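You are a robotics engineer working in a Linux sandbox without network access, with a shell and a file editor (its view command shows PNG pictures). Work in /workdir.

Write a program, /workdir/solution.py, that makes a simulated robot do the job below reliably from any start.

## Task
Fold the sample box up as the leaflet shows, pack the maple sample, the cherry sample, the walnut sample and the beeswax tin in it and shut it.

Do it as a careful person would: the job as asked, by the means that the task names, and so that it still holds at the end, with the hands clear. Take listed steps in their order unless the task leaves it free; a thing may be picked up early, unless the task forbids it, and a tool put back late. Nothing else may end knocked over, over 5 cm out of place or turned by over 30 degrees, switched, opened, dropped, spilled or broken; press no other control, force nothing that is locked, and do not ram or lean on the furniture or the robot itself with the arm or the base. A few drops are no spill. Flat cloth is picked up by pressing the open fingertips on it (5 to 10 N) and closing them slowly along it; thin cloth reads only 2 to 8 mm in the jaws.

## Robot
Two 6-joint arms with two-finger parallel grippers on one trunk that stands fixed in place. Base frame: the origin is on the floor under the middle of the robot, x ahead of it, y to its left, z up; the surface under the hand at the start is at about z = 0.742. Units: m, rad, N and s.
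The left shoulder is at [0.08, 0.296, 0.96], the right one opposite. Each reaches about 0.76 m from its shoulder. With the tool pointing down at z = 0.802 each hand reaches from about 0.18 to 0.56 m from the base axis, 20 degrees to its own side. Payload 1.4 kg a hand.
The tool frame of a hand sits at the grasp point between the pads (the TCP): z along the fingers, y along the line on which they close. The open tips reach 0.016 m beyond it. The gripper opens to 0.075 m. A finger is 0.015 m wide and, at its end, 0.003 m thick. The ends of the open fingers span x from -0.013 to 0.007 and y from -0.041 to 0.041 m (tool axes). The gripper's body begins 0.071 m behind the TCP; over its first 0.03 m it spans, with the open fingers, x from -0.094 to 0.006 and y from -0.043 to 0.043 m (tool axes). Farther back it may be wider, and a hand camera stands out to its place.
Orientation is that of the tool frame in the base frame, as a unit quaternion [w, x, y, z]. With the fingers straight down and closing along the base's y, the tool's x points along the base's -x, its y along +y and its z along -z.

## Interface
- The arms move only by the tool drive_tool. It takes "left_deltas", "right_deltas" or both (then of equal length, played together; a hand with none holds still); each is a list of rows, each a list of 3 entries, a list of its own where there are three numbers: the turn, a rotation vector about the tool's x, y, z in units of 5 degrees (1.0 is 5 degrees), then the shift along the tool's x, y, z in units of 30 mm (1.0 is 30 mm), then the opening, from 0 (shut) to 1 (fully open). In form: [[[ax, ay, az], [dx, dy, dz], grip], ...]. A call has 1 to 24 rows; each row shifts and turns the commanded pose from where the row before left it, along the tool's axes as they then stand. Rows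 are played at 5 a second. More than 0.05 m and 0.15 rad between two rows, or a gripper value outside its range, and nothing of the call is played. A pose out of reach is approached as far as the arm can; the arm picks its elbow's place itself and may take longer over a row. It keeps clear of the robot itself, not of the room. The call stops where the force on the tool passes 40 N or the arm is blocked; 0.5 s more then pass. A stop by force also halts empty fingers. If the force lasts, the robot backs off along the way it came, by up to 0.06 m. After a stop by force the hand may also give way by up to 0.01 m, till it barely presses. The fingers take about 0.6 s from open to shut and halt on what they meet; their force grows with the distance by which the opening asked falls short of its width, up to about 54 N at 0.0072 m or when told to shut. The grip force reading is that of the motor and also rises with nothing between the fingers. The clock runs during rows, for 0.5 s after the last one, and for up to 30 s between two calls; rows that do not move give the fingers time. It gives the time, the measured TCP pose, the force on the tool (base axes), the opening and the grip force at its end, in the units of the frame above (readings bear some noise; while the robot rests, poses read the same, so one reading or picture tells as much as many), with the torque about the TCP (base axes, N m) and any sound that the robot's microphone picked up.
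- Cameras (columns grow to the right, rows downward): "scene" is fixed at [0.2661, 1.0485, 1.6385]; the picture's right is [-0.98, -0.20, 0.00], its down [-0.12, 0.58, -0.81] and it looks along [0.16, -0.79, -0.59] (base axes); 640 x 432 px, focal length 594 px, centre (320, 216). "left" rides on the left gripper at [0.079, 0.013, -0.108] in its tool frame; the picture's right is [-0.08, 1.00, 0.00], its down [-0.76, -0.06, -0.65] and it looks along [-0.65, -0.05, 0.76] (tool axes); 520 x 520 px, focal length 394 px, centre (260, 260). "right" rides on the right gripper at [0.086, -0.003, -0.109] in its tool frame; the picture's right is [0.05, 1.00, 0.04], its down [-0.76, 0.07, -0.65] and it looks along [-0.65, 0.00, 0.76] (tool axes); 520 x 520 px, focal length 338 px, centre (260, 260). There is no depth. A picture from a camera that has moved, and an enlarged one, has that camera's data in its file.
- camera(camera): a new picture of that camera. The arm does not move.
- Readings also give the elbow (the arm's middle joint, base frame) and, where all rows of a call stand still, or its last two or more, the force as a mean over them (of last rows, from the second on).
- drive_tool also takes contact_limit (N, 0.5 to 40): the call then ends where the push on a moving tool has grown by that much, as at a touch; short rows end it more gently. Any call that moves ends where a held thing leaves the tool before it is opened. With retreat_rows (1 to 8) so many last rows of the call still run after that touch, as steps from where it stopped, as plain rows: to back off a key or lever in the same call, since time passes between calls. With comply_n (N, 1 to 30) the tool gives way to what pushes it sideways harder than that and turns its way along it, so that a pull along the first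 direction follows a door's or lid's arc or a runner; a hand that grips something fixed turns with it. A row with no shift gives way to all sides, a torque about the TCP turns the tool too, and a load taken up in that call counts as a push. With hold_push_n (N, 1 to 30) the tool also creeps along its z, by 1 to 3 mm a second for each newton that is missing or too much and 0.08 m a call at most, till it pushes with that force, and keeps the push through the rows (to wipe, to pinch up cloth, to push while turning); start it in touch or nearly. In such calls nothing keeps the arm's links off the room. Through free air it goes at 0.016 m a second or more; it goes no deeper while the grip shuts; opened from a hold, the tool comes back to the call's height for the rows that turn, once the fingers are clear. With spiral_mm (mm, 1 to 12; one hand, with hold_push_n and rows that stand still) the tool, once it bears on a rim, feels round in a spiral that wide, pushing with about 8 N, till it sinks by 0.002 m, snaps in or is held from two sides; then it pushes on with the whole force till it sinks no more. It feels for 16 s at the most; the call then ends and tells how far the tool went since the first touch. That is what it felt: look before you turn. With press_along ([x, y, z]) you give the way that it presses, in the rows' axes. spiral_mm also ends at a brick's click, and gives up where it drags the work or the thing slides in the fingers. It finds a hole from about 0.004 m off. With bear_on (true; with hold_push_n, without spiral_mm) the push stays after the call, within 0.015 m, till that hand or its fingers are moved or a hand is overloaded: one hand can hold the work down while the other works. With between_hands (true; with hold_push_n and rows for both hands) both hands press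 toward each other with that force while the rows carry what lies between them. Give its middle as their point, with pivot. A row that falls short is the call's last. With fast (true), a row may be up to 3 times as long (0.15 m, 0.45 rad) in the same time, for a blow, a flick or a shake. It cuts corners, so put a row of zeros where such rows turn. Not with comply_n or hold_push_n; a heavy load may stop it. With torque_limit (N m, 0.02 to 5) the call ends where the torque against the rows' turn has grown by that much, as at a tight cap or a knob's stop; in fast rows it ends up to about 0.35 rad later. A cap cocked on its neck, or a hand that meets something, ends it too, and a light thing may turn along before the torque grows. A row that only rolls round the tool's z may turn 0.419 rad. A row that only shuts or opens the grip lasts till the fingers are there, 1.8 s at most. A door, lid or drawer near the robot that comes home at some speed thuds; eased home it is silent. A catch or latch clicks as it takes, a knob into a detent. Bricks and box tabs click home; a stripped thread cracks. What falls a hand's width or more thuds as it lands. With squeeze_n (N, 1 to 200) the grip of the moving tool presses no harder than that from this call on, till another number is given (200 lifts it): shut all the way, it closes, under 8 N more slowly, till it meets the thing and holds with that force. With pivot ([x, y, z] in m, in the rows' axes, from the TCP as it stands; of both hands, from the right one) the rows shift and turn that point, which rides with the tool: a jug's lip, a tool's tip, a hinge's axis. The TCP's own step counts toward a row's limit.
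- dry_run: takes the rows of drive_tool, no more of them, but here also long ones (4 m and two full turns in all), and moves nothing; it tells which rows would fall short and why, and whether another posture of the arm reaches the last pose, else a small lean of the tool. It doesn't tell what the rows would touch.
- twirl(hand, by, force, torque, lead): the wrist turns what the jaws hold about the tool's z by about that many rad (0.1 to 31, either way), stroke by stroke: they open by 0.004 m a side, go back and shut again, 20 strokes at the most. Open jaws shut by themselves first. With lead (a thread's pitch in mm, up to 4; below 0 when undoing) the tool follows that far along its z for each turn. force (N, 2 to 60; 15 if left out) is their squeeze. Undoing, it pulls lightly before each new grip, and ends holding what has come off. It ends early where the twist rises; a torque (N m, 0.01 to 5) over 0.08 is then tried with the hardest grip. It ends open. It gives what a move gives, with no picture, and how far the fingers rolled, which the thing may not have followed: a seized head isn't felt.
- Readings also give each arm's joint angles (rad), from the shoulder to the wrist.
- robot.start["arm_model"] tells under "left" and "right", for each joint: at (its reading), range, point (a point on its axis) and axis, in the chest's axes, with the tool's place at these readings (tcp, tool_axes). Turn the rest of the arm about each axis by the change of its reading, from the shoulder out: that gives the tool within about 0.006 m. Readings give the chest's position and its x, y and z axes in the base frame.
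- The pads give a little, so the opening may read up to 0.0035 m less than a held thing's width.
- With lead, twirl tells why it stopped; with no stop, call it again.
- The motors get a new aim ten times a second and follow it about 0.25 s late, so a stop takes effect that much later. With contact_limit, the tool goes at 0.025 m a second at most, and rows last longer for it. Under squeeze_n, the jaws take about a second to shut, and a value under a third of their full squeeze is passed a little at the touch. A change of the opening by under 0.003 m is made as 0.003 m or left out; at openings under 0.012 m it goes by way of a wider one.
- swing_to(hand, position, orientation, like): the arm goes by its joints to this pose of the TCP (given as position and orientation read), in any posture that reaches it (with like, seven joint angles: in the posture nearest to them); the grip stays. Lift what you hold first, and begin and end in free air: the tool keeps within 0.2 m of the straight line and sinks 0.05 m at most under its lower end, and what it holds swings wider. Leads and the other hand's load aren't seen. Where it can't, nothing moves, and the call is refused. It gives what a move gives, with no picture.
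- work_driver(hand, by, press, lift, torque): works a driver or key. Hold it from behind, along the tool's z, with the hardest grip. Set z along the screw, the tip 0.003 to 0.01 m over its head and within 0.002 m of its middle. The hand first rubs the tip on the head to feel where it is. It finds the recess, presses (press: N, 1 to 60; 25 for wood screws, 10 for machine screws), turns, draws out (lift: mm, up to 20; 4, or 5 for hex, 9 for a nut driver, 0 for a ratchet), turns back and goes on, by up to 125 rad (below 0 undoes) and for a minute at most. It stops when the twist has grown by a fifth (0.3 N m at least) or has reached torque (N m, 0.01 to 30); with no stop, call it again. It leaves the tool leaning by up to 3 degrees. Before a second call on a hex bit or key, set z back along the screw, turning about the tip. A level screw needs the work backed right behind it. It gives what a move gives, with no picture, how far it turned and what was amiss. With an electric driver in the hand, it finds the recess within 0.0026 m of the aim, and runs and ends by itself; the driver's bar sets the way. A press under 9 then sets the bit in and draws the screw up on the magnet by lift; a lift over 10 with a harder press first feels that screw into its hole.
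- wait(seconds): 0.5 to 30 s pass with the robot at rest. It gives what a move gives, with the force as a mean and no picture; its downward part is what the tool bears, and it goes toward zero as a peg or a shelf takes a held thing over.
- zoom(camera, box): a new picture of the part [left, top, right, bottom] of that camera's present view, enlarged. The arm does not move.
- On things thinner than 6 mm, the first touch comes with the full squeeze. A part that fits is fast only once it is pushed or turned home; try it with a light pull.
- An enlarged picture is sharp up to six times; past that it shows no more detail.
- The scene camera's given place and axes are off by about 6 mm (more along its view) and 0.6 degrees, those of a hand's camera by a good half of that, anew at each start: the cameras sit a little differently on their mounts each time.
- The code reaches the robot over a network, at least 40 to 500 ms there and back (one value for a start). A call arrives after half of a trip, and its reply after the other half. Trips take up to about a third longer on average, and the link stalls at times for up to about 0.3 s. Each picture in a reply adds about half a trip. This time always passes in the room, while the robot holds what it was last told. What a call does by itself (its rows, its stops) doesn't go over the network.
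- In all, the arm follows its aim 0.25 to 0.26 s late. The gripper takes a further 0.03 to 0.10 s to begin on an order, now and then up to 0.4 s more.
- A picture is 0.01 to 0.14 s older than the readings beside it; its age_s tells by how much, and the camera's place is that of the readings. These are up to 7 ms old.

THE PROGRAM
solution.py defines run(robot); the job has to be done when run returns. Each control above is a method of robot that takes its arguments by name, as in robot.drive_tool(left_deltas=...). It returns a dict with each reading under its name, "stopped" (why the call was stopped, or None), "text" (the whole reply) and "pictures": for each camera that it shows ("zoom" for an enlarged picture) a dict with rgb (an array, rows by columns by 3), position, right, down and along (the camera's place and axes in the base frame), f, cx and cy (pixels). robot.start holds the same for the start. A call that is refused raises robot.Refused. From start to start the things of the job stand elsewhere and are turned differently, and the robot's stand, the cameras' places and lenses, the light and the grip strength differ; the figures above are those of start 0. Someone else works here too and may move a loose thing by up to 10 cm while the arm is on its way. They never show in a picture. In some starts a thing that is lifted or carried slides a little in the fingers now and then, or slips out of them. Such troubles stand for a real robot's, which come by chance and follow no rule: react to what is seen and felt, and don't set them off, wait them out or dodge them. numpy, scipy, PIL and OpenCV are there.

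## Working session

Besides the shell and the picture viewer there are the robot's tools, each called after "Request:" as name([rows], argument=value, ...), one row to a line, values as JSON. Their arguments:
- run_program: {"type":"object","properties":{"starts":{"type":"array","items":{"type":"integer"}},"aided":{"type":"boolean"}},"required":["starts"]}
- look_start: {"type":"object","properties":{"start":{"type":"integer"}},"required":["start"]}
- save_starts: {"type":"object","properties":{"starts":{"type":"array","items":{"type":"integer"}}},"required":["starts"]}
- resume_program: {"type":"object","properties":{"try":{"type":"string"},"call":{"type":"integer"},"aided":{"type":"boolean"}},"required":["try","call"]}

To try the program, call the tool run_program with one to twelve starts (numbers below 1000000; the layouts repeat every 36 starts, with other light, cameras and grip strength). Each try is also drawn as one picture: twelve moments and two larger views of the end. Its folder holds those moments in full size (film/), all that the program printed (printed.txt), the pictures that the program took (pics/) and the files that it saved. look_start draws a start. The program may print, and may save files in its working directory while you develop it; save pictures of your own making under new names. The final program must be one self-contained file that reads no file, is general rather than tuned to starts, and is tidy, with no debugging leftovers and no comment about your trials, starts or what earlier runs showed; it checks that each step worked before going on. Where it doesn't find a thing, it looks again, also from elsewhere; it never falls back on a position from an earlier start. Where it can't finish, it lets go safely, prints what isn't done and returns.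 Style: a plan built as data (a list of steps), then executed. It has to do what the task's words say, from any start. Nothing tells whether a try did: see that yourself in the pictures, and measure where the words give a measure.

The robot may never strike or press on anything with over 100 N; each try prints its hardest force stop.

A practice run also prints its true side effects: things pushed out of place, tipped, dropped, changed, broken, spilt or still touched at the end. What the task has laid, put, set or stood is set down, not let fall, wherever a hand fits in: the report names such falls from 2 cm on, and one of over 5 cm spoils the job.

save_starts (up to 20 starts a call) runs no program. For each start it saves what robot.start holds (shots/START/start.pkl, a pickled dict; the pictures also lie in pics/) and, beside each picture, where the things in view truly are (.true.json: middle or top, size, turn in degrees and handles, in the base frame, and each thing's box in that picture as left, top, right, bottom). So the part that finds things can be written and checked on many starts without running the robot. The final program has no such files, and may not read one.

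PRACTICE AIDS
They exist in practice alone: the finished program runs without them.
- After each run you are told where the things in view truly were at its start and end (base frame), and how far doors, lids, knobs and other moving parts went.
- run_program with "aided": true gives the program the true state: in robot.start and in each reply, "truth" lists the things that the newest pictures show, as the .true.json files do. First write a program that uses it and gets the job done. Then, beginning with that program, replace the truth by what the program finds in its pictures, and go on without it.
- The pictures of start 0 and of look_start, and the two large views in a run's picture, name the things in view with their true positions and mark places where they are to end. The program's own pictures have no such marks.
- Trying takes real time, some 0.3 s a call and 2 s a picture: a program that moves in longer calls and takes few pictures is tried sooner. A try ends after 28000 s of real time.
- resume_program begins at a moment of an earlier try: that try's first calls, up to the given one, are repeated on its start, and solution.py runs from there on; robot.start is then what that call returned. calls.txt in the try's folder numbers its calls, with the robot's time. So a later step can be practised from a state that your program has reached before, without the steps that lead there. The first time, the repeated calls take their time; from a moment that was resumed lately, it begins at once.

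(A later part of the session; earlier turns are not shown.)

```bash
cd /workdir && for s in 81 85 82 84 88; do echo == $s; grep "  items" runs/132_start$s/printed.txt | cut -c1-300; grep -E "took|pushed" runs/132_start$s/printed.txt | cut -c1-200; done
```

```text
== 81
    items [('map', 28, -34, 11, 0), ('che', 62, -434, 8, -1), ('wal', -82, -364, 8, -1)] want [[27, -33], [27, 18], [0, 51], [-57, -15]]
    items [('map', 28, -34, 11, 0), ('che', 27, 20, 11, 0), ('wal', -82, -364, 8, -1)] want [[27, -33], [27, 18], [0, 51], [-57, -15]]
    items [('map', 28, -46, 11, -3), ('che', 25, -3, 11, -3), ('wal', -82, -364, 8, -1)] want [[27, -33], [27, 18], [0, 51], [-57, -15]]
    items [('map', 28, -46, 11, -3), ('che', 25, -3, 11, -3), ('wal', 3, 51, 11, -1)] want [[27, -33], [27, 18], [0, 51], [-57, -15]]
    items [('map', 28, -46, 11, -3), ('che', 25, -3, 11, -3), ('wal', 3, 51, 11, -1), ('bee', -57, -13, 11, -15)] want [[27, -33], [27, 18], [0, 51], [-57, -15]]
    took maple sample gap 42.6 [-0.6  1.8  3.3]
    took beeswax tin gap 46.4 [0.4 0.7 2.9]
    took cherry sample gap 42.6 [-2.2  0.6  3.9]
    took walnut sample gap 42.6 [0.1 0.6 1.8]
    took maple sample gap 42.2 [0.8 1.6 4. ]
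    took cherry sample gap 42.2 [-0.5  1.   6.1]
    pushed l aim [27.7 26.5  7.9] is [25.9 23.5  9.9] F [ 2.2 -2.3  0.5] push [ 0.2  0.  -0.8] g0.0
    took walnut sample gap 42.6 [-1.6  0.   4.9]
    took beeswax tin gap 47.1 [0.1 0.3 6.7]
== 85
    items [('map', 26, -33, 11, -1), ('che', 83, -539, 8, 2), ('wal', -45, -370, 8, 1), ('bee', 52, 421, 8, 63)] want [[27, -33], [27, 19], [0, 51], [-57, -15]]
    items [('map', 26, -33, 11, -1), ('che', 27, 20, 11, -1), ('wal', -45, -370, 8, 1), ('bee', 52, 421, 8, 63)] want [[27, -33], [27, 19], [0, 51], [-57, -15]]
    items [('map', 25, -46, 11, -4), ('che', 26, -3, 11, -4), ('wal', -45, -370, 8, 1), ('bee', 52, 421, 8, 63)] want [[27, -33], [27, 19], [0, 51], [-57, -15]]
    items [('map', 25, -46, 11, -4), ('che', 26, -3, 11, -4), ('wal', -1, 50, 11, -1), ('bee', 52, 421, 8, 63)] want [[27, -33], [27, 19], [0, 51], [-57, -15]]
    items [('map', 25, -46, 11, -4), ('che', 26, -3, 11, -4), ('wal', -1, 50, 11, -1), ('bee', -57, -15, 11, -60)] want [[27, -33], [27, 19], [0, 51], [-57, -15]]
    took walnut sample gap 42.7 [1.  0.4 5. ]
    took cherry sample gap 43.0 [-0.   2.5  4.3]
    took beeswax tin gap 46.9 [-0.3  0.3  5.3]
    took maple sample gap 42.7 [0.5 0.1 5.1]
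    took cherry sample gap 42.7 [-0.5 -0.1  5.2]
    pushed l aim [32.6 23.8 11.2] is [28.6 23.2  9.2] F [-4.7  5.4 -1. ] push [ 0.1 -0.1  0.5] g0.0
    took walnut sample gap 43.0 [-0.4 -0.6  5.4]
    took beeswax tin gap 46.9 [-0.6 -0.1  5.7]
== 82
    items [('map', 35, -35, 11, -1), ('che', -174, 328, 8, -1), ('wal', 62, 428, 8, -1), ('bee', 75, -460, 8, 34)] want [[31, -35], [31, 10], [0, 53], [-52, -15]]
    items [('map', 34, -41, 11, 3), ('che', 35, 11, 11, -1), ('wal', 62, 428, 8, -1), ('bee', 75, -460, 8, 34)] want [[31, -35], [31, 10], [0, 53], [-52, -15]]
    items [('map', 34, -43, 11, 1), ('che', 35, -5, 11, 1), ('wal', 62, 428, 8, -1), ('bee', 75, -460, 8, 34)] want [[31, -35], [31, 10], [0, 53], [-52, -15]]
    items [('map', 34, -43, 11, 1), ('che', 35, -5, 11, 1), ('wal', 2, 53, 11, -1), ('bee', 75, -460, 8, 34)] want [[31, -35], [31, 10], [0, 53], [-52, -15]]
    items [('map', 34, -43, 11, 1), ('che', 35, -5, 11, 1), ('wal', 2, 53, 11, -1), ('bee', -47, -14, 11, -24)] want [[31, -35], [31, 10], [0, 53], [-52, -15]]
    took walnut sample gap 37.0 [2.4 1.5 1.3]
    took maple sample gap 36.8 [0.3 0.2 3.3]
    took beeswax tin gap 50.4 [-2.4 -1.1  4.5]
    took cherry sample gap 36.8 [0.5 0.6 6.2]
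    took maple sample gap 37.0 [ 1.1 -0.3  2.8]
    took cherry sample gap 36.8 [ 1.2 -1.1  5.4]
    pushed l aim [29.9 22.  10. ] is [32.  20.3  8. ] F [-1.8 -1.8 -2.2] push [-0.4 -0.2  0.8] g0.0
    took walnut sample gap 37.0 [ 0.  -0.6  2.5]
    took beeswax tin gap 50.2 [-0.1 -0.7  4.7]
== 84
    items [('map', 31, -34, 10, -1), ('che', -15, -352, 7, -1), ('bee', 54, 436, 7, 20)] want [[30, -35], [30, 12], [0, 53], [-53, -15]]
    items [('map', 31, -36, 10, -1), ('che', 30, 12, 10, 0), ('bee', 54, 436, 7, 20)] want [[30, -35], [30, 12], [0, 53], [-53, -15]]
    items [('map', 30, -43, 10, -3), ('che', 26, -5, 10, -3), ('bee', 54, 436, 7, 20)] want [[30, -35], [30, 12], [0, 53], [-53, -15]]
    items [('map', 30, -43, 10, -3), ('che', 26, -5, 10, -3), ('wal', -2, 53, 10, 0), ('bee', 54, 436, 7, 20)] want [[30, -35], [30, 12], [0, 53], [-53, -15]]
    items [('map', 30, -43, 10, -3), ('che', 26, -5, 10, -3), ('wal', -2, 53, 10, 0), ('bee', -53, -11, 10, 79)] want [[29, -35], [29, 12], [0, 53], [-53, -15]]
    took beeswax tin gap 47.9 [-1.3 -0.6  4.2]
    took cherry sample gap 37.9 [-1.6  0.4  8. ]
    took maple sample gap 37.9 [0.1 0.  5.5]
    took cherry sample gap 37.8 [-0.6  0.2  4.6]
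    pushed l aim [28.6 22.7 12.6] is [29.5 19.4  9. ] F [ 0.1 -1.  -0.5] push [ 0.7 -0.5  1.8] g0.0
    took walnut sample gap 37.9 [ 0.7 -0.3  5.9]
    took beeswax tin gap 47.3 [-2.7  0.7  6. ]
== 88
    items [('map', 26, -32, 10, -1), ('che', 9, -547, 7, -1), ('wal', 21, -477, 7, -2), ('bee', 110, 396, 8, 65)] want [[30, -34], [30, 13], [0, 52], [-53, -15]]
    items [('map', 27, -35, 10, -1), ('che', 32, 14, 10, 0), ('wal', 21, -477, 7, -2), ('bee', 110, 396, 8, 65)] want [[30, -34], [30, 13], [0, 52], [-53, -15]]
    items [('map', 26, -43, 10, -3), ('che', 30, -5, 10, -3), ('wal', 21, -477, 7, -2), ('bee', 110, 396, 8, 65)] want [[30, -34], [30, 13], [0, 52], [-53, -15]]
    items [('map', 26, -43, 10, -3), ('che', 30, -5, 10, -3), ('wal', 0, 51, 10, 0), ('bee', 110, 396, 8, 65)] want [[30, -34], [30, 13], [0, 52], [-53, -15]]
    items [('map', 26, -43, 10, -3), ('che', 30, -5, 10, -3), ('wal', 0, 51, 10, 0), ('bee', -51, -15, 11, 36)] want [[30, -34], [30, 13], [0, 52], [-53, -15]]
    took beeswax tin gap 51.7 [-0.4  1.   4.6]
    took walnut sample gap 39.0 [1.7 1.1 8.9]
    took cherry sample gap 39.0 [-0.3 -0.   5.9]
    took maple sample gap 39.0 [1.3 2.5 2.8]
    took cherry sample gap 38.7 [-0.2  0.6  3.8]
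    pushed l aim [29.1 24.1 11.5] is [30.  19.9 11.1] F [ 0.9 -0.8  0.4] push [ 0.2 -0.2  0.1] g0.0
    took walnut sample gap 39.0 [-1.9 -0.7  4.4]
    took beeswax tin gap 52.0 [ 0.  -1.9  5.2]
```

```bash
cd /workdir && ./seg 132_81 21.0 21.9 230 | head -50; ls runs/132_start81 | head -80
```

```text
MOVE 21.0 haul back call 715
 station miss [-5.9 -5.5] [-0.4]
MOVE 21.1 tuck_flap call 715
 work cost 0 room 1.00 at (0 281 26) lean 50 z (0 -77) q (-22 51 80 74 44 -33) q3>80 
 hold cost 0 room 1.00 at (0 -76 55) lean 45 z (-0 71) q (5 32 101 43 45 6) q3>91 apart 53 total 0 
 [722] watch nwing=98(91.7)[21/37] fit 707/844 moved [0. 1.] 0.0 err [ 0. -4. 0.] tilt 0
 3.5 l aim [ 0. -85. 67.] is [ 0.4 -89.6 66.3] F [ 2.1 -5.4 -1.6] push [ 0. 3.3 -0.8] g0.0
 r aim [-0. 27.1 76.9] is [ 0.2 25.2 77.6] F [2. 3.5 6.1] push [ 0. -1.7 -3.4] g69.9
 [729] lid: bw=90.5 fw=89.5 iw=96 lbe=90.5 lfe=89.6 lid=64 lf=52.2 rbe=90 rfe=89.6 wt=83.1 tilt 0
 3.5 l aim [ 0. -70. 66.] is [ 0.5 -79.6 58.8] F [ 2.7 -6. -2.6] push [-0.1 4.9 1.7] g0.0
 r aim [-0. 27.1 76.9] is [ 0.2 25.9 79.2] F [2.6 7. 7.5] push [-0. -3.1 -5. ] g69.9
 [731] lid: bw=90.5 fw=89.5 iw=96 lbe=90.5 lfe=89.6 lid=62 lf=74.8 rbe=90 rfe=89.6 wt=83.1 tilt 0
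 5.0 l aim [ 0. -70. 66.] is [ 0.2 -71.2 59.7] F [-2.5 -5.9 -2.3] push [0.1 4.6 2.9] g0.0
 r aim [-0. 27.1 76.9] is [ 0.5 25.8 80.7] F [6.5 8.1 8.2] push [-0.2 -5.1 -5.6] g69.9
 [733] lid: bw=90.5 fw=89.5 iw=96 lbe=90.5 lfe=89.6 lid=60.5 lf=88 rbe=90 rfe=89.6 wt=83.1 tilt 0
 5.0 l aim [ 40. -69. 58.] is [ 28.2 -68. 57.5] F [-4.1 -2.7 -1.3] push [1.8 4.7 1.8] g0.0
 r aim [-0. 26.7 60.2] is [ 0.1 25.4 55.8] F [ 1.4 3.9 16.5] push [ -0. -3. -14.5] g70.7
 [735] lid: bw=87.2 fw=89.5 iw=96 lbe=89.5 lfe=89.6 lid=88.2 lf=96.8 rbe=89.5 rfe=89.6 wt=83.1 tilt 0
 left cost 18 room 1.00 at (83 -90 167) lean 20 z (-26 23) q (39 5 111 46 89 -4) q3>111 
 [741] watch bw=89(None)[57/61] lid=85(88.2)[41/48] flap=99(90.3)[6/33] nwing=97(91.7)[26/27] fit 399/476 moved [0. 6.] 1.3 err [ 3. -1. 0.] tilt 0
 DONE (81 s) fw=89.5 iw=96 lfe=89.6 lid=88.2 lf=90.3 rbe=89.5 rfe=89.6 rlw=91.7 rs=90.7 wt=83.2 tilt 0
MOVE 21.2 press_lid call 741
 left cost 1 room 1.00 at (0 -50 52) lean 0 z (0 0) q (36 47 62 72 90 -3) q3>62 
 [744] watch lid=83(88.2)[29/33] flap=99(90.3)[19/20] nwing=97(91.7)[34/34] fit 239/273 moved [2. 4.] -0.1 err [5. 4. 0.] tilt 0
 [744] watch lid=83(88.2)[29/33] flap=99(90.3)[19/20] nwing=97(91.7)[34/34] fit 239/273 moved [2. 4.] -0.1 err [5. 4. 0.] tilt 0
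 [744] watch lid=83(88.2)[29/33] flap=99(90.3)[19/20] nwing=97(91.7)[34/34] fit 239/273 moved [2. 4.] -0.1 err [5. 4. 0.] tilt 0
 pressed l aim [ -0. -50. 52.] is [ -0.2 -49. 62.9] F [-4.8 3.9 7.3] push [-0.2 0.3 -6.3] g0.0
 pressed l aim [ -0. -50. 52.] is [ -0.2 -48.9 62.8] F [-1.4 1.6 9. ] push [-0.3 0.3 -8.3] g0.0
 pressed l aim [ -0. -50. 52.] is [ -0.3 -48.7 62.9] F [-2.1 2.1 11.8] push [ -0.1 0.1 -10.2] g0.0
 pressed l aim [ -0. -50. 52.] is [ -0.4 -48.8 63. ] F [-1.2 1.8 14.6] push [ -0.2 0.1 -12.2] g0.0
 pressed l aim [ -0. -50. 52.] is [ -0.4 -48.5 63.2] F [ 0.7 0.9 15.4] push [ -0.1 0. -14.2] g0.0
 pressed l aim [ -0. -50. 52.] is [ -0.3 -48.5 63.4] F [-2.7 1.7 17.7] push [ -0.1 -0. -16.2] g0.0
 pressed l aim [ -0. -50. 52.] is [ -0.2 -48.5 63.6] F [-0.4 1.4 19.1] push [ -0.1 -0. -18.3] g0.0
 pressed l aim [ -0. -50. 52.] is [ -0.2 -48.2 63.6] F [ 1.3 -1.8 21. ] push [ -0.1 0. -20.4] g0.0
 left cost 18 room 1.00 at (83 -91 169) lean 20 z (-26 23) q (38 3 112 46 89 -4) q3>112 
 [756] watch bw=91(None)[55/58] lid=83(88.2)[39/46] flap=97(90.2)[27/33] nwing=96(91.7)[25/31] fit 365/416 moved [-1. -1.] 0.2 err [3. 3. 0.] tilt 0
 [756] watch bw=86(None)[60/62] lid=89(88.2)[40/43] flap=57(90.2)[24/35] nwing=97(91.7)[28/31] fit 396/446 moved [-3. -7.] 0.0 err [ 1. -4. 0.] tilt 0
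Trouble at the step 'shut the lid': the lid doesn't stay shut.
 TROUBLE at call 756 press_lid fw=89.5 iw=96.1 lfe=89.6 lid=88.2 lf=90.2 rbe=89.5 rfe=89.6 rlw=91.7 rs=90.7 wt=83.2 tilt 0
 left cost 23 room 1.00 at (112 -124 209) lean 20 z (-25 23) q (38 -7 112 56 88 -5) q3>112 
 [768] watch flap=56(90.2)[25/37] nwing=98(91.7)[27/30] fit 383/454 moved [1. 1.] -0.0 err [ 2. -3. 0.] tilt 0
MOVE 21.3 haul back call 768
 station miss [ -7. -10.1] [-1.7]
MOVE 21.4 tuck_flap call 768
MOVE 21.5 press_lid call 768
 left cost 5 room 1.00 at (0 -50 52) lean 0 z (0 0) q (42 37 80 65 89 -87) q3>80 
 [771] watch flap=72(90.2)[27/40] nwing=98(91.7)[29/29] fit 294/341 moved [-1. -1.] 0.0 err [ 0. -4. 0.] tilt 0
 pressed l aim [ -0. -50. 52.] is [ 1. -51.2 62.7] F [-1.9 1.3 8.6] push [-1.5 0.2 -6.7] g0.0
 pressed l aim [ -0. -50. 52.] is [ 1.1 -50.9 62.7] F [ 1.4 -0.3 9. ] push [-1.2 0.1 -8.6] g0.0
 pressed l aim [ -0. -50. 52.] is [ 1.3 -50.9 62.7] F [-0.7 1.8 11.2] push [ -1.2 0.1 -10.6] g0.0
calls.txt
ck_m0.0.pkl
ck_m1.0.pkl
ck_m10.0.pkl
ck_m10.1.pkl
ck_m10.2.pkl
ck_m11.1.pkl
ck_m12.0.pkl
ck_m12.1.pkl
ck_m13.0.pkl
ck_m13.1.pkl
ck_m14.1.pkl
ck_m15.1.pkl
ck_m15.2.pkl
ck_m15.3.pkl
ck_m15.4.pkl
ck_m16.1.pkl
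ck_m17.1.pkl
ck_m18.1.pkl
ck_m18.2.pkl
ck_m19.1.pkl
ck_m2.0.pkl
ck_m20.1.pkl
ck_m21.1.pkl
ck_m3.0.pkl
ck_m4.1.pkl
ck_m4.2.pkl
ck_m5.0.pkl
ck_m5.1.pkl
ck_m5.2.pkl
ck_m6.1.pkl
ck_m6.2.pkl
ck_m7.1.pkl
ck_m8.1.pkl
ck_m8.2.pkl
ck_m9.1.pkl
ck_t21.11.pkl
ck_t21.14.pkl
ck_t21.2.pkl
ck_t21.5.pkl
ck_t21.8.pkl
film
film.png
log.pkl
pics
printed.txt
solution.py
```

```bash
cd /workdir && ./seg 132_80 8.0 9.4 250 | head -90; ./seg 132_83 19.0 19.9 200 | head -30
```

```text
MOVE 8.0 haul front call 308
 station miss [-0.7 4.7] [-0.4]
MOVE 8.1 nip front far front ear call 308
 work cost 0 room 1.00 at (-104 -120 24) lean 0 z (-0 0) q (9 45 77 56 90 96) q3>75 
 hold cost 6 room 1.00 at (-0 210 2) lean 0 z (-0 0) q (26 44 89 49 90 -0) q3>86 apart 47 total 6 
 [312] watch wt=21(16.5)[2/2] fit 311/368 moved [-2. 1.] 0.0 err [-4. -3. -0.] tilt 0
 [317] watch wt=20(16.5)[4/4] fit 302/366 moved [ 1. -1.] 0.0 err [-3. -4. -0.] tilt 0
 r aim [-89.2 -36.3 32. ] is [-91.5 -44.2 30.8] F [ 1.6 -2.7 1. ] push [0.7 1.3 0.5] g12.2
 lbe=-15.4 rfe=167.3 rs=91.2 wt=16.5 tilt 0
 [320] nip: lbe=-15.4 rfe=167.3 rs=91.2 wt=16.5 tilt 0
 [323] watch ffe=92(92.7)[35/45] fit 323/391 moved [1. 1.] -0.1 err [-2. -3. -0.] tilt 0
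 DONE (32 s) rfe=92.7 rs=89.2 wt=16.5 tilt 0
MOVE 8.2 nip front near front ear call 323
 work cost 3 room 1.00 at (106 -117 25) lean 10 z (0 17) q (9 5 140 32 80 97) q3>133 
 hold cost 2 room 1.00 at (-0 110 2) lean 0 z (-0 0) q (38 56 67 59 90 -0) q3>63 apart 68 total 6 
 [328] watch fit 341/401 moved [-1. -1.] -0.0 err [-2. -5. -0.] tilt 0
 [333] watch wt=20(16.5)[2/2] fit 348/407 moved [ 1. -0.] -0.1 err [-1. -5. 1.] tilt 0
 r aim [ 89.2 -33.8 33.1] is [ 91.4 -38.8 29.5] F [-2.3 -1. 0.1] push [0.1 0.3 1.9] g12.8
 lbe=-15.5 lfe=167.7 ls=89.8 rbe=-40.7 rs=89.2 wt=16.4 tilt 0
 [336] nip: lbe=-15.5 lfe=167.7 ls=89.8 rbe=-40.7 rs=89.2 wt=16.4 tilt 0
 [339] watch nfe=93(93.1)[33/48] fit 362/450 moved [-0. 1.] 0.0 err [-1. -4. 1.] tilt 0
 DONE (38 s) lbe=-15.5 lfe=93.1 ls=86.2 rbe=-40.7 rs=89.2 wt=16.4 tilt 0
STEP 9 roll the front wall over the ears and lock it
MOVE 9.0 haul front call 339
 station miss [-1.7 4.8] [-0.4]
MOVE 9.1 roll_front call 339
 work cost 0 room 1.00 at (-0 -216 -2) lean 0 z (-0 0) q (12 32 97 50 90 9) q3>91 
 hold cost 21 room 1.00 at (-2 58 2) lean 10 z (-13 -12) q (37 46 87 39 89 84) q3>84 apart 35 total 21 
 [344] watch fit 305/379 moved [-0. 0.] 0.0 err [-1. -3. -0.] tilt 0
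 [348] watch fit 358/416 moved [ 2. -2.] 0.0 err [ 1. -6. 1.] tilt 0
 up [ -0.4 -81.1 75.4] g60.7 gf 0.1 [-0.2 0.7 -2.1] fw=89.8 iw=8.8 lfe=93.1 ls=86.2 rfe=92.7 rs=89.2 wt=44.8
 over [ -0.9 -76.6 37.3] g66.8 gf 0.1 [ 0.2 -0.6 -5.5] fw=90.6 iw=16.4 lfe=93.6 ls=90.5 rfe=92.4 rs=90.3 wt=97.7
 down [ -0.6 -67.6 1.5] g34.2 gf 0.1 [ 0. -0.5 -2.7] fw=88.7 iw=59.7 lfe=89.6 ls=90.5 rfe=89.6 rs=90.4 wt=96.5
 shut 0 [ -0.3 -74.8 1.8] g8.4 gf 58.0 [-0. -0.3 1.9] fw=90 iw=110.3 lfe=89.6 ls=90.2 rfe=89.6 rs=90.4 wt=69.8
 rocked 0 [ -1.6 -74.9 1.2] g8.4 gf 58.0 [ 0. 0. -17.9] fw=90 iw=110.1 lfe=89.6 ls=90.2 rfe=89.6 rs=90.4 wt=70.1
 rocked 3 [ -1.6 -74.4 1.2] g8.4 gf 58.4 [ -0.2 -0.7 -18. ] fw=90.4 iw=109.8 lfe=89.9 ls=90.2 rfe=89.9 rs=90.4 wt=70.3
 rocked 6 [ -1.2 -74.3 1.4] g8.8 gf 57.7 [ -0.3 -1.3 -18.2] fw=90.5 iw=109.9 lfe=90 ls=90.2 rfe=90 rs=90.4 wt=70.2
 rocked 9 [ -1.1 -73.9 1.5] g9.2 gf 58.1 [ -0.4 -2. -18.3] fw=90.5 iw=109.8 lfe=90 ls=90.2 rfe=90 rs=90.4 wt=70.2
 rocked 12 [ -1. -73.7 2. ] g10.1 gf 58.2 [ -0.6 -2.6 -18.7] fw=90.6 iw=109.9 lfe=90 ls=90.2 rfe=90 rs=90.4 wt=70.2
 rocked 15 [ -1.2 -74.3 1.9] g12.0 gf 57.7 [ -0.8 -2.8 -18.3] fw=90.6 iw=109.7 lfe=90 ls=90.3 rfe=90 rs=90.4 wt=70.4
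 off [ -0. -76. 63.7] g29.6 gf 0.1 [ 0.1 -0.1 1.3] fw=52.2 iw=62.9 lfe=87.9 ls=88.6 rfe=89.6 rs=90.3 wt=54.2
 pressed 0 [ 0.8 -76. 100.8] g0.0 gf 44.5 [ 0. -0. 1.4] fw=51.3 iw=64.6 lfe=88.1 ls=89.4 rfe=89.3 rs=90.4 wt=55.6
 pressed 0 [ 0.9 -79.8 101.3] g0.0 gf 44.4 [ 0.1 -0.1 1.2] fw=50 iw=64.6 lfe=87.6 ls=89.3 rfe=88 rs=90.5 wt=55.6
 pressed 0 [ 1.5 -71.8 101.5] g0.0 gf 44.7 [-0. -0.3 1.4] fw=49.9 iw=64.7 lfe=88.8 ls=89.1 rfe=88.7 rs=90.6 wt=55.6
Trouble at the step 'roll the front wall over the ears and lock it': the tabs don't click into their slots.
 TROUBLE at call 369 roll_front>seat_tabs fw=49.9 iw=64.7 lbe=-15.5 lfe=88.8 ls=89.1 rbe=-40.6 rfe=88.7 rs=90.6 wt=55.6 tilt 0
 right cost 18 room 1.00 at (73 -8 174) lean 0 z (-0 0) q (40 26 84 69 89 -3) q3>84 
 [381] watch fw=50(49.9)[0/0] wt=67(55.6)[26/26] iw=57(64.7)[63/96] nfe=94(88.8)[0/0] ffe=84(88.7)[5/8] fit 516/590 moved [-0. 2.] 0.3 err [-0. -4. -0.] tilt 0
MOVE 9.2 haul front call 381
 station miss [-2.6 4.9] [-0.7]
MOVE 9.3 roll_front call 381
 work cost 4 room 1.00 at (-0 -216 -2) lean 0 z (-0 0) q (12 32 96 50 90 8) q3>91 
 hold cost 26 room 1.00 at (37 55 2) lean 10 z (5 -17) q (37 47 86 45 81 81) q3>84 apart 39 total 30 
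 [385] watch iw=56(64.7)[32/47] nfe=94(88.8)[10/15] ffe=84(88.7)[0/0] fit 379/457 moved [1. 3.] 0.1 err [ 0. -1. -0.] tilt 0
 [389] watch wt=65(55.6)[18/20] iw=55(64.7)[16/39] nfe=95(88.8)[9/12] ffe=84(88.7)[0/0] fit 395/454 moved [-3. -2.] -0.1 err [-3. -3. 1.] tilt 0
 gathered [ -1.7 -56.5 40.8] g44.1 gf 0.7 [0.3 2.9 2.1] fw=90.5 iw=63.3 lfe=92.1 ls=88.5 rfe=92.1 rs=90.5 wt=54.2
 down [ 1.4 -67.8 1.2] g34.0 gf 0.5 [ 0.1 -0.6 -2.4] fw=87.5 iw=85 lfe=89.4 ls=89.2 rfe=89.6 rs=90.6 wt=68.9
 shut 0 [ 1. -76. 1.7] g8.6 gf 24.5 [ 0.2 -0.1 2.4] fw=90 iw=110.5 lfe=89.6 ls=88.9 rfe=89.6 rs=90.6 wt=69.5
 rocked 0 [ -0. -76.1 1.3] g8.6 gf 24.7 [ 0.1 -0.1 -17.8] fw=90 iw=110.2 lfe=89.6 ls=88.9 rfe=89.6 rs=90.6 wt=69.9
 rocked 3 [ 0.4 -75. 1.3] g8.8 gf 25.6 [ -0.1 -0.8 -17.8] fw=90.4 iw=110.1 lfe=89.9 ls=88.9 rfe=89.9 rs=90.6 wt=69.9
 rocked 6 [ 0.6 -74.7 1.6] g9.0 gf 58.3 [ -0.2 -1.2 -18. ] fw=90.5 iw=109.9 lfe=89.9 ls=88.9 rfe=89.9 rs=90.6 wt=70.2
 rocked 9 [ 0.7 -74.4 1.7] g9.5 gf 57.5 [ -0.3 -2.1 -18.3] fw=90.5 iw=109.7 lfe=90 ls=88.9 rfe=90 rs=90.6 wt=70.4
 rocked 12 [ 0.9 -74.8 1.9] g10.5 gf 57.9 [ -0.6 -2.5 -18.5] fw=90.6 iw=109.8 lfe=90 ls=88.9 rfe=90 rs=90.6 wt=70.3
 rocked 15 [ 0.8 -74.8 2.1] g12.2 gf 57.9 [ -0.8 -2.9 -18.4] fw=90.6 iw=109.5 lfe=90 ls=88.9 rfe=90 rs=90.6 wt=70.6
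 off [ 3.2 -75.9 64.5] g30.0 gf 0.0 [-0. 0. 1.1] fw=52.3 iw=63.1 lfe=88 ls=88.6 rfe=89.6 rs=90.5 wt=54
 pressed 0 [ 1.7 -76.4 101. ] g0.0 gf 43.8 [ 0.1 -0. 1.4] fw=50.7 iw=65 lfe=87.7 ls=89.6 rfe=89.5 rs=90.6 wt=55.4
 pressed 0 [ 1.4 -78.8 101.1] g0.0 gf 43.7 [-0.2 -0.2 1.2] fw=49.6 iw=65 lfe=87.6 ls=89.5 rfe=88.4 rs=90.7 wt=55.5
 pressed 0 [ 1.3 -73.9 100.9] g0.0 gf 44.0 [ 0. -0.2 1.5] fw=49.4 iw=65.1 lfe=89.1 ls=89.2 rfe=89 rs=90.7 wt=55.5
Trouble at the step 'roll the front wall over the ears and lock it': the tabs don't click into their slots.
 TROUBLE at call 408 roll_front>seat_tabs fw=49.4 iw=65.1 lbe=-15.5 lfe=89.1 ls=89.2 rfe=89 rs=90.7 wt=55.5 tilt 0
 right cost 20 room 1.00 at (109 -39 130) lean 20 z (-26 22) q (40 -2 128 32 89 -3) q3>128 
 [420] watch fw=51(49.4)[22/22] wt=69(55.5)[29/29] iw=51(65.1)[51/81] nfe=96(89.1)[0/2] ffe=84(89.0)[3/4] fit 560/633 moved [4. 2.] 0.7 err [-1. -4. 1.] tilt 0
MOVE 9.4 haul front call 420
MOVE 19.0 haul back call 644
 station miss [-1.2 -7.6] [-0.3]
MOVE 19.1 pack walnut sample call 644
 left cost 18 room 1.00 at (38 -427 3) lean 10 z (-17 0) q (-25 15 126 30 84 -24) q3>52 
 seen walnut sample [0.6 1.3] 0.43 96.0
 took walnut sample gap 38.6 [-0.4 -0. 6. ]
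 [655] watch fit 267/309 moved [-0. -0.] 0.0 err [-3. 1. 4.] tilt 0
 put l aim [-2.5 51.9 8.4] is [-1.8 56.1 26.1] F [ 1.4 -0.2 7.6] push [-1. 1.3 -5.7] g38.6
Trouble at the step 'pack the walnut sample': the walnut sample doesn't go down to its place.
 TROUBLE at call 659 pack>put bw=11.2 fw=89.5 iw=93.9 lbe=89.9 ls=91.2 rbe=88.9 rfe=89.6 rs=90.4 wt=85.3 tilt 0
 put l aim [ 35.3 -428.9 3.5] is [ 29.6 -429.7 11.7] F [-0.9 0.3 2.8] push [-0.2 -0.2 -5.4] g38.6
 left cost 21 room 1.00 at (106 -63 218) lean 20 z (-23 25) q (45 4 101 56 87 -2) q3>101 
 [679] watch fit 579/660 moved [-1. 2.] 0.2 err [-5. 3. 4.] tilt 0
MOVE 19.2 haul back call 679
 station miss [-0.7 -9.2] [-0.4]
MOVE 19.3 pack walnut sample call 679
 left cost 17 room 1.00 at (35 -426 4) lean 10 z (-17 0) q (-25 15 126 31 84 -24) q3>53 
 seen walnut sample [8.4 0.9] 0.49 96.0
 took walnut sample gap 38.6 [-0.5 0.1 5.6]
 [689] watch fit 268/314 moved [ 3. -1.] -0.0 err [-2. 2. 4.] tilt 0
 put l aim [-2.7 51. 7.8] is [-1.3 52.4 7. ] F [ 1.3 -1.4 1.4] push [-0.2 0.2 0.2] g38.6
 sights walnut sample q 0.90 [-1.8 52. ] [1.8 0.7 0.6]
 items [('map', 29, -43, 10, -2), ('che', 29, -3, 10, -2), ('wal', -3, 52, 10, 0), ('bee', 118, 447, 8, -85)] want [[30, -35], [30, 13], [0, 53], [-53, -15]]
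 DONE (32 s) bw=11.2 fw=89.5 iw=93.9 lbe=89.8 lfe=89.6 ls=91.2 rbe=88.9 rfe=89.6 rs=90.4 wt=85.3 tilt 0
STEP 20 pack the beeswax tin
MOVE 20.0 haul back call 696
 station miss [-3.6 -7.8] [-0.4]
MOVE 20.1 pack beeswax tin call 696
 right cost 10 room 1.00 at (124 445 4) lean 20 z (17 30) q (-21 11 134 36 109 98) q3>71 
 seen beeswax tin [ 1.8 -1.2] 0.34 50.0
```

```bash
cd /workdir && grep -n "def " src/fold.py && sed -n '/def curl/,$p' src/fold.py | head -220
```

```text
16:def springback(angle):
21:def corner_drop(R):
31:    def __init__(self, carton, name, spot=(0, 0)):
40:    def radial(self, angle):
43:    def normal(self, angle):
46:    def finger(self, R, gap):
50:    def straddles(self):
55:    def above(self, R):
58:    def pinched(self, R, roll):
63:    def pinching(self, R, roll, opening=None, push=4, press=23):
66:    def pushed(self, angle, moment=0.0):
74:    def stages(self, R, start, peak):
79:    def held_at(self, point):
91:    def hand(self, role):
95:    def lies_at(self, target, within):
101:    def slide(self, station):
139:    def haul(self, station, handles, within=0.012):
160:    def prise(self, name, firsts, seconds, least=13):
166:        def options(spots, roll):
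203:    def feel_edge(self, hand, R, crease):
225:    def bite(self, hand, R, crease, roll, gap):
235:    def lever(self, role, name, pins, handles, tilt, lags=(0,), least=12):
242:        def tilted(T, angle, lag=0.0):
269:    def hoist(self, name, holds, handles, tilt, least=10):
275:        def lifted(T, angle):
294:    def sweep(self, hand, R, crease, peak):
299:        def goal(angle, share=1.0, extra=0.0):
331:    def nudge(self, hand, R, crease, angle):
333:        def goal(angle, depth=0.008):
343:    def fold(self, role, name, spots, holds, peak, least, most=180):
369:    def on_ear(self, name, angle, facing, lean):
377:    def twist(self, name, holds, peak=72, least=22):
391:        def grasp(angle):
409:    def nip(self, role, name, holds, peak=169, least=85):
417:        def goal(R, angle, nipped=None):
425:        def first(R):
428:        def overhang(R):
457:    def rolling(self, R, angles, gap):
468:    def straddling(self, R, lidward, up, push=0.0, press=0.0, gap=0.066):
474:    def roll_front(self, holds):
497:    def curl(self, hand, R, start):
515:    def gather(self, hand, R, start):
523:    def clinch(self, hand, R):
538:    def seat_tabs(self, hand, R):
    def curl(self, hand, R, start):
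        """Pushes the front wall up by the inner wall's edge, and bends that over the ears."""
        rig, (wall, top, inner) = self.rig, start
        first = pose(None, self.carton.way(0, -0.007, 0)) @ self.rolling(R, start, 0.012).pose
        rig.move({hand: [Goal(raised(first, 0.03), opening=0.012), Goal(first)]}, speed=0.06)
        stages = [(*start, 0.012), (wall + 6, top + 12, inner + 6, 0.012), (max(35, wall + 10), max(40, top + 12), inner + 11, 0.03),
                  (85, max(50, top + 22), inner + 11, 0.06)]
        rig.move({hand: [self.rolling(R, values[:3], values[3]) for a, b in zip(stages, stages[1:]) for values in np.linspace(a, b, 5)[1:]]}, speed=0.025)
        s2(self, hand, 'up') #D
        for press in (8, 8, 12, 15):
            over = [self.straddling(R, *stage) for stage in ((-51, 64, 1.5, 3.5), (-48, 54, 1.5, 5), (-48, 42, 1.5, press))]
            rig.move({hand: over}, speed=0.025, rest=1)
            s2(self, hand, 'over') #D
            if self.carton.measure(apply(rig.tool(hand), over[-1].point) - corner_drop(R))[2] < 46:
                return
            rig.move({hand: self.straddling(R, -54, 72, 2, 2)}, speed=0.025)
        raise Failure("the inner wall doesn't go over the ears")

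    def gather(self, hand, R, start):
        """Pushes a rolled front wall that has sprung back up again with the outer finger, and gets the inner one over the inner wall."""
        stages = [(-13 - 51 * cosd(angle), 51 * sind(angle) - 8, push, 0, 0.07)
                  for angle, push in np.linspace((min(start[0], 48), 1), (90, 3.5), 4)]
        beside = [(stages[0][0] - 8, up, 0, 0, 0.07) for up in (75, stages[0][1])]
        self.rig.move({hand: [self.straddling(R, *stage) for stage in (*beside, *stages, (-13, 45, 3.5, 0, 0.07), (-39, 45, 3.5, 0, 0.044))]}, speed=0.03)
        s2(self, hand, 'gathered') #D

    def clinch(self, hand, R):
        """Squeezes the inner wall home at its foot. Its tabs drag on the base; tilting the jaws eases them."""
        rig, axis = self.rig, np.cross(self.carton.way(0, 1, 0), EZ)
        rig.move({hand: [self.straddling(R, -46, 36, 0.5, 5, 0.042), self.straddling(R, -52, 26, 0, 3, 0.034)]}, speed=0.025)
        T = self.straddling(R, -70, 6, gap=0.013).pose
        for _ in range(3):
            rig.move({hand: self.straddling(R, -52, 4, 0, 4, 0.034)}, speed=0.025, rest=1)
            s2(self, hand, 'down') #D
            for tilt in (0, 9, 0):
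                rig.move({hand: Goal(about(apply(T, TIP), turn(axis, tilt)) @ T, opening=0, rows=5)}, rest=4, squeeze_n=200)
                s2(self, hand, 'shut %d' % tilt) #D
                if rig.gap(hand) < 0.0115:
                    return
        raise Failure("the inner wall doesn't go home")

    def seat_tabs(self, hand, R):
        """Rocks the squeezing jaws so that the tabs dip into their slots, then presses on the wall's top till both click."""
        rig, T = self.rig, self.rig.tool(hand)
        for tilt in range(0, 19, 3):
            rocked = about(apply(T, TIP), turn(np.cross(EZ, self.carton.way(0, 1, 0)), tilt)) @ T
            rig.move({hand: Goal(rocked, -18 * EZ, rows=2)})
            s2(self, hand, 'rocked %d' % tilt) #D
            if rig.clicks or tilt and rig.gap(hand) > 0.0112:
                break
        rig.move({hand: [Goal(rocked, -8 * EZ), Goal(rocked, opening=0.03, rows=3), Goal(rocked, rows=2), Goal(raised(T, 0.01)), Goal(raised(T, 0.065))]}, speed=0.06)
        s2(self, hand, 'off') #D
        self.set_gap(hand, 0)
        for lidward in (-75.5, -79, -72.5):
            T = tip_at(R, self.carton.at(0, lidward, 54))
            rig.move({hand: [Goal(raised(T, 0.012)), Goal(T), Goal(T, -27 * EZ, TIP), Goal(T, -27 * EZ, TIP, rows=2),
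                             Goal(T), Goal(raised(T, 0.05))]}, speed=0.06)
            s2(self, hand, 'pressed %d' % self.rig.clicks) #D
            if rig.clicks >= 2:
                return
        raise Failure("the tabs don't click into their slots")
```

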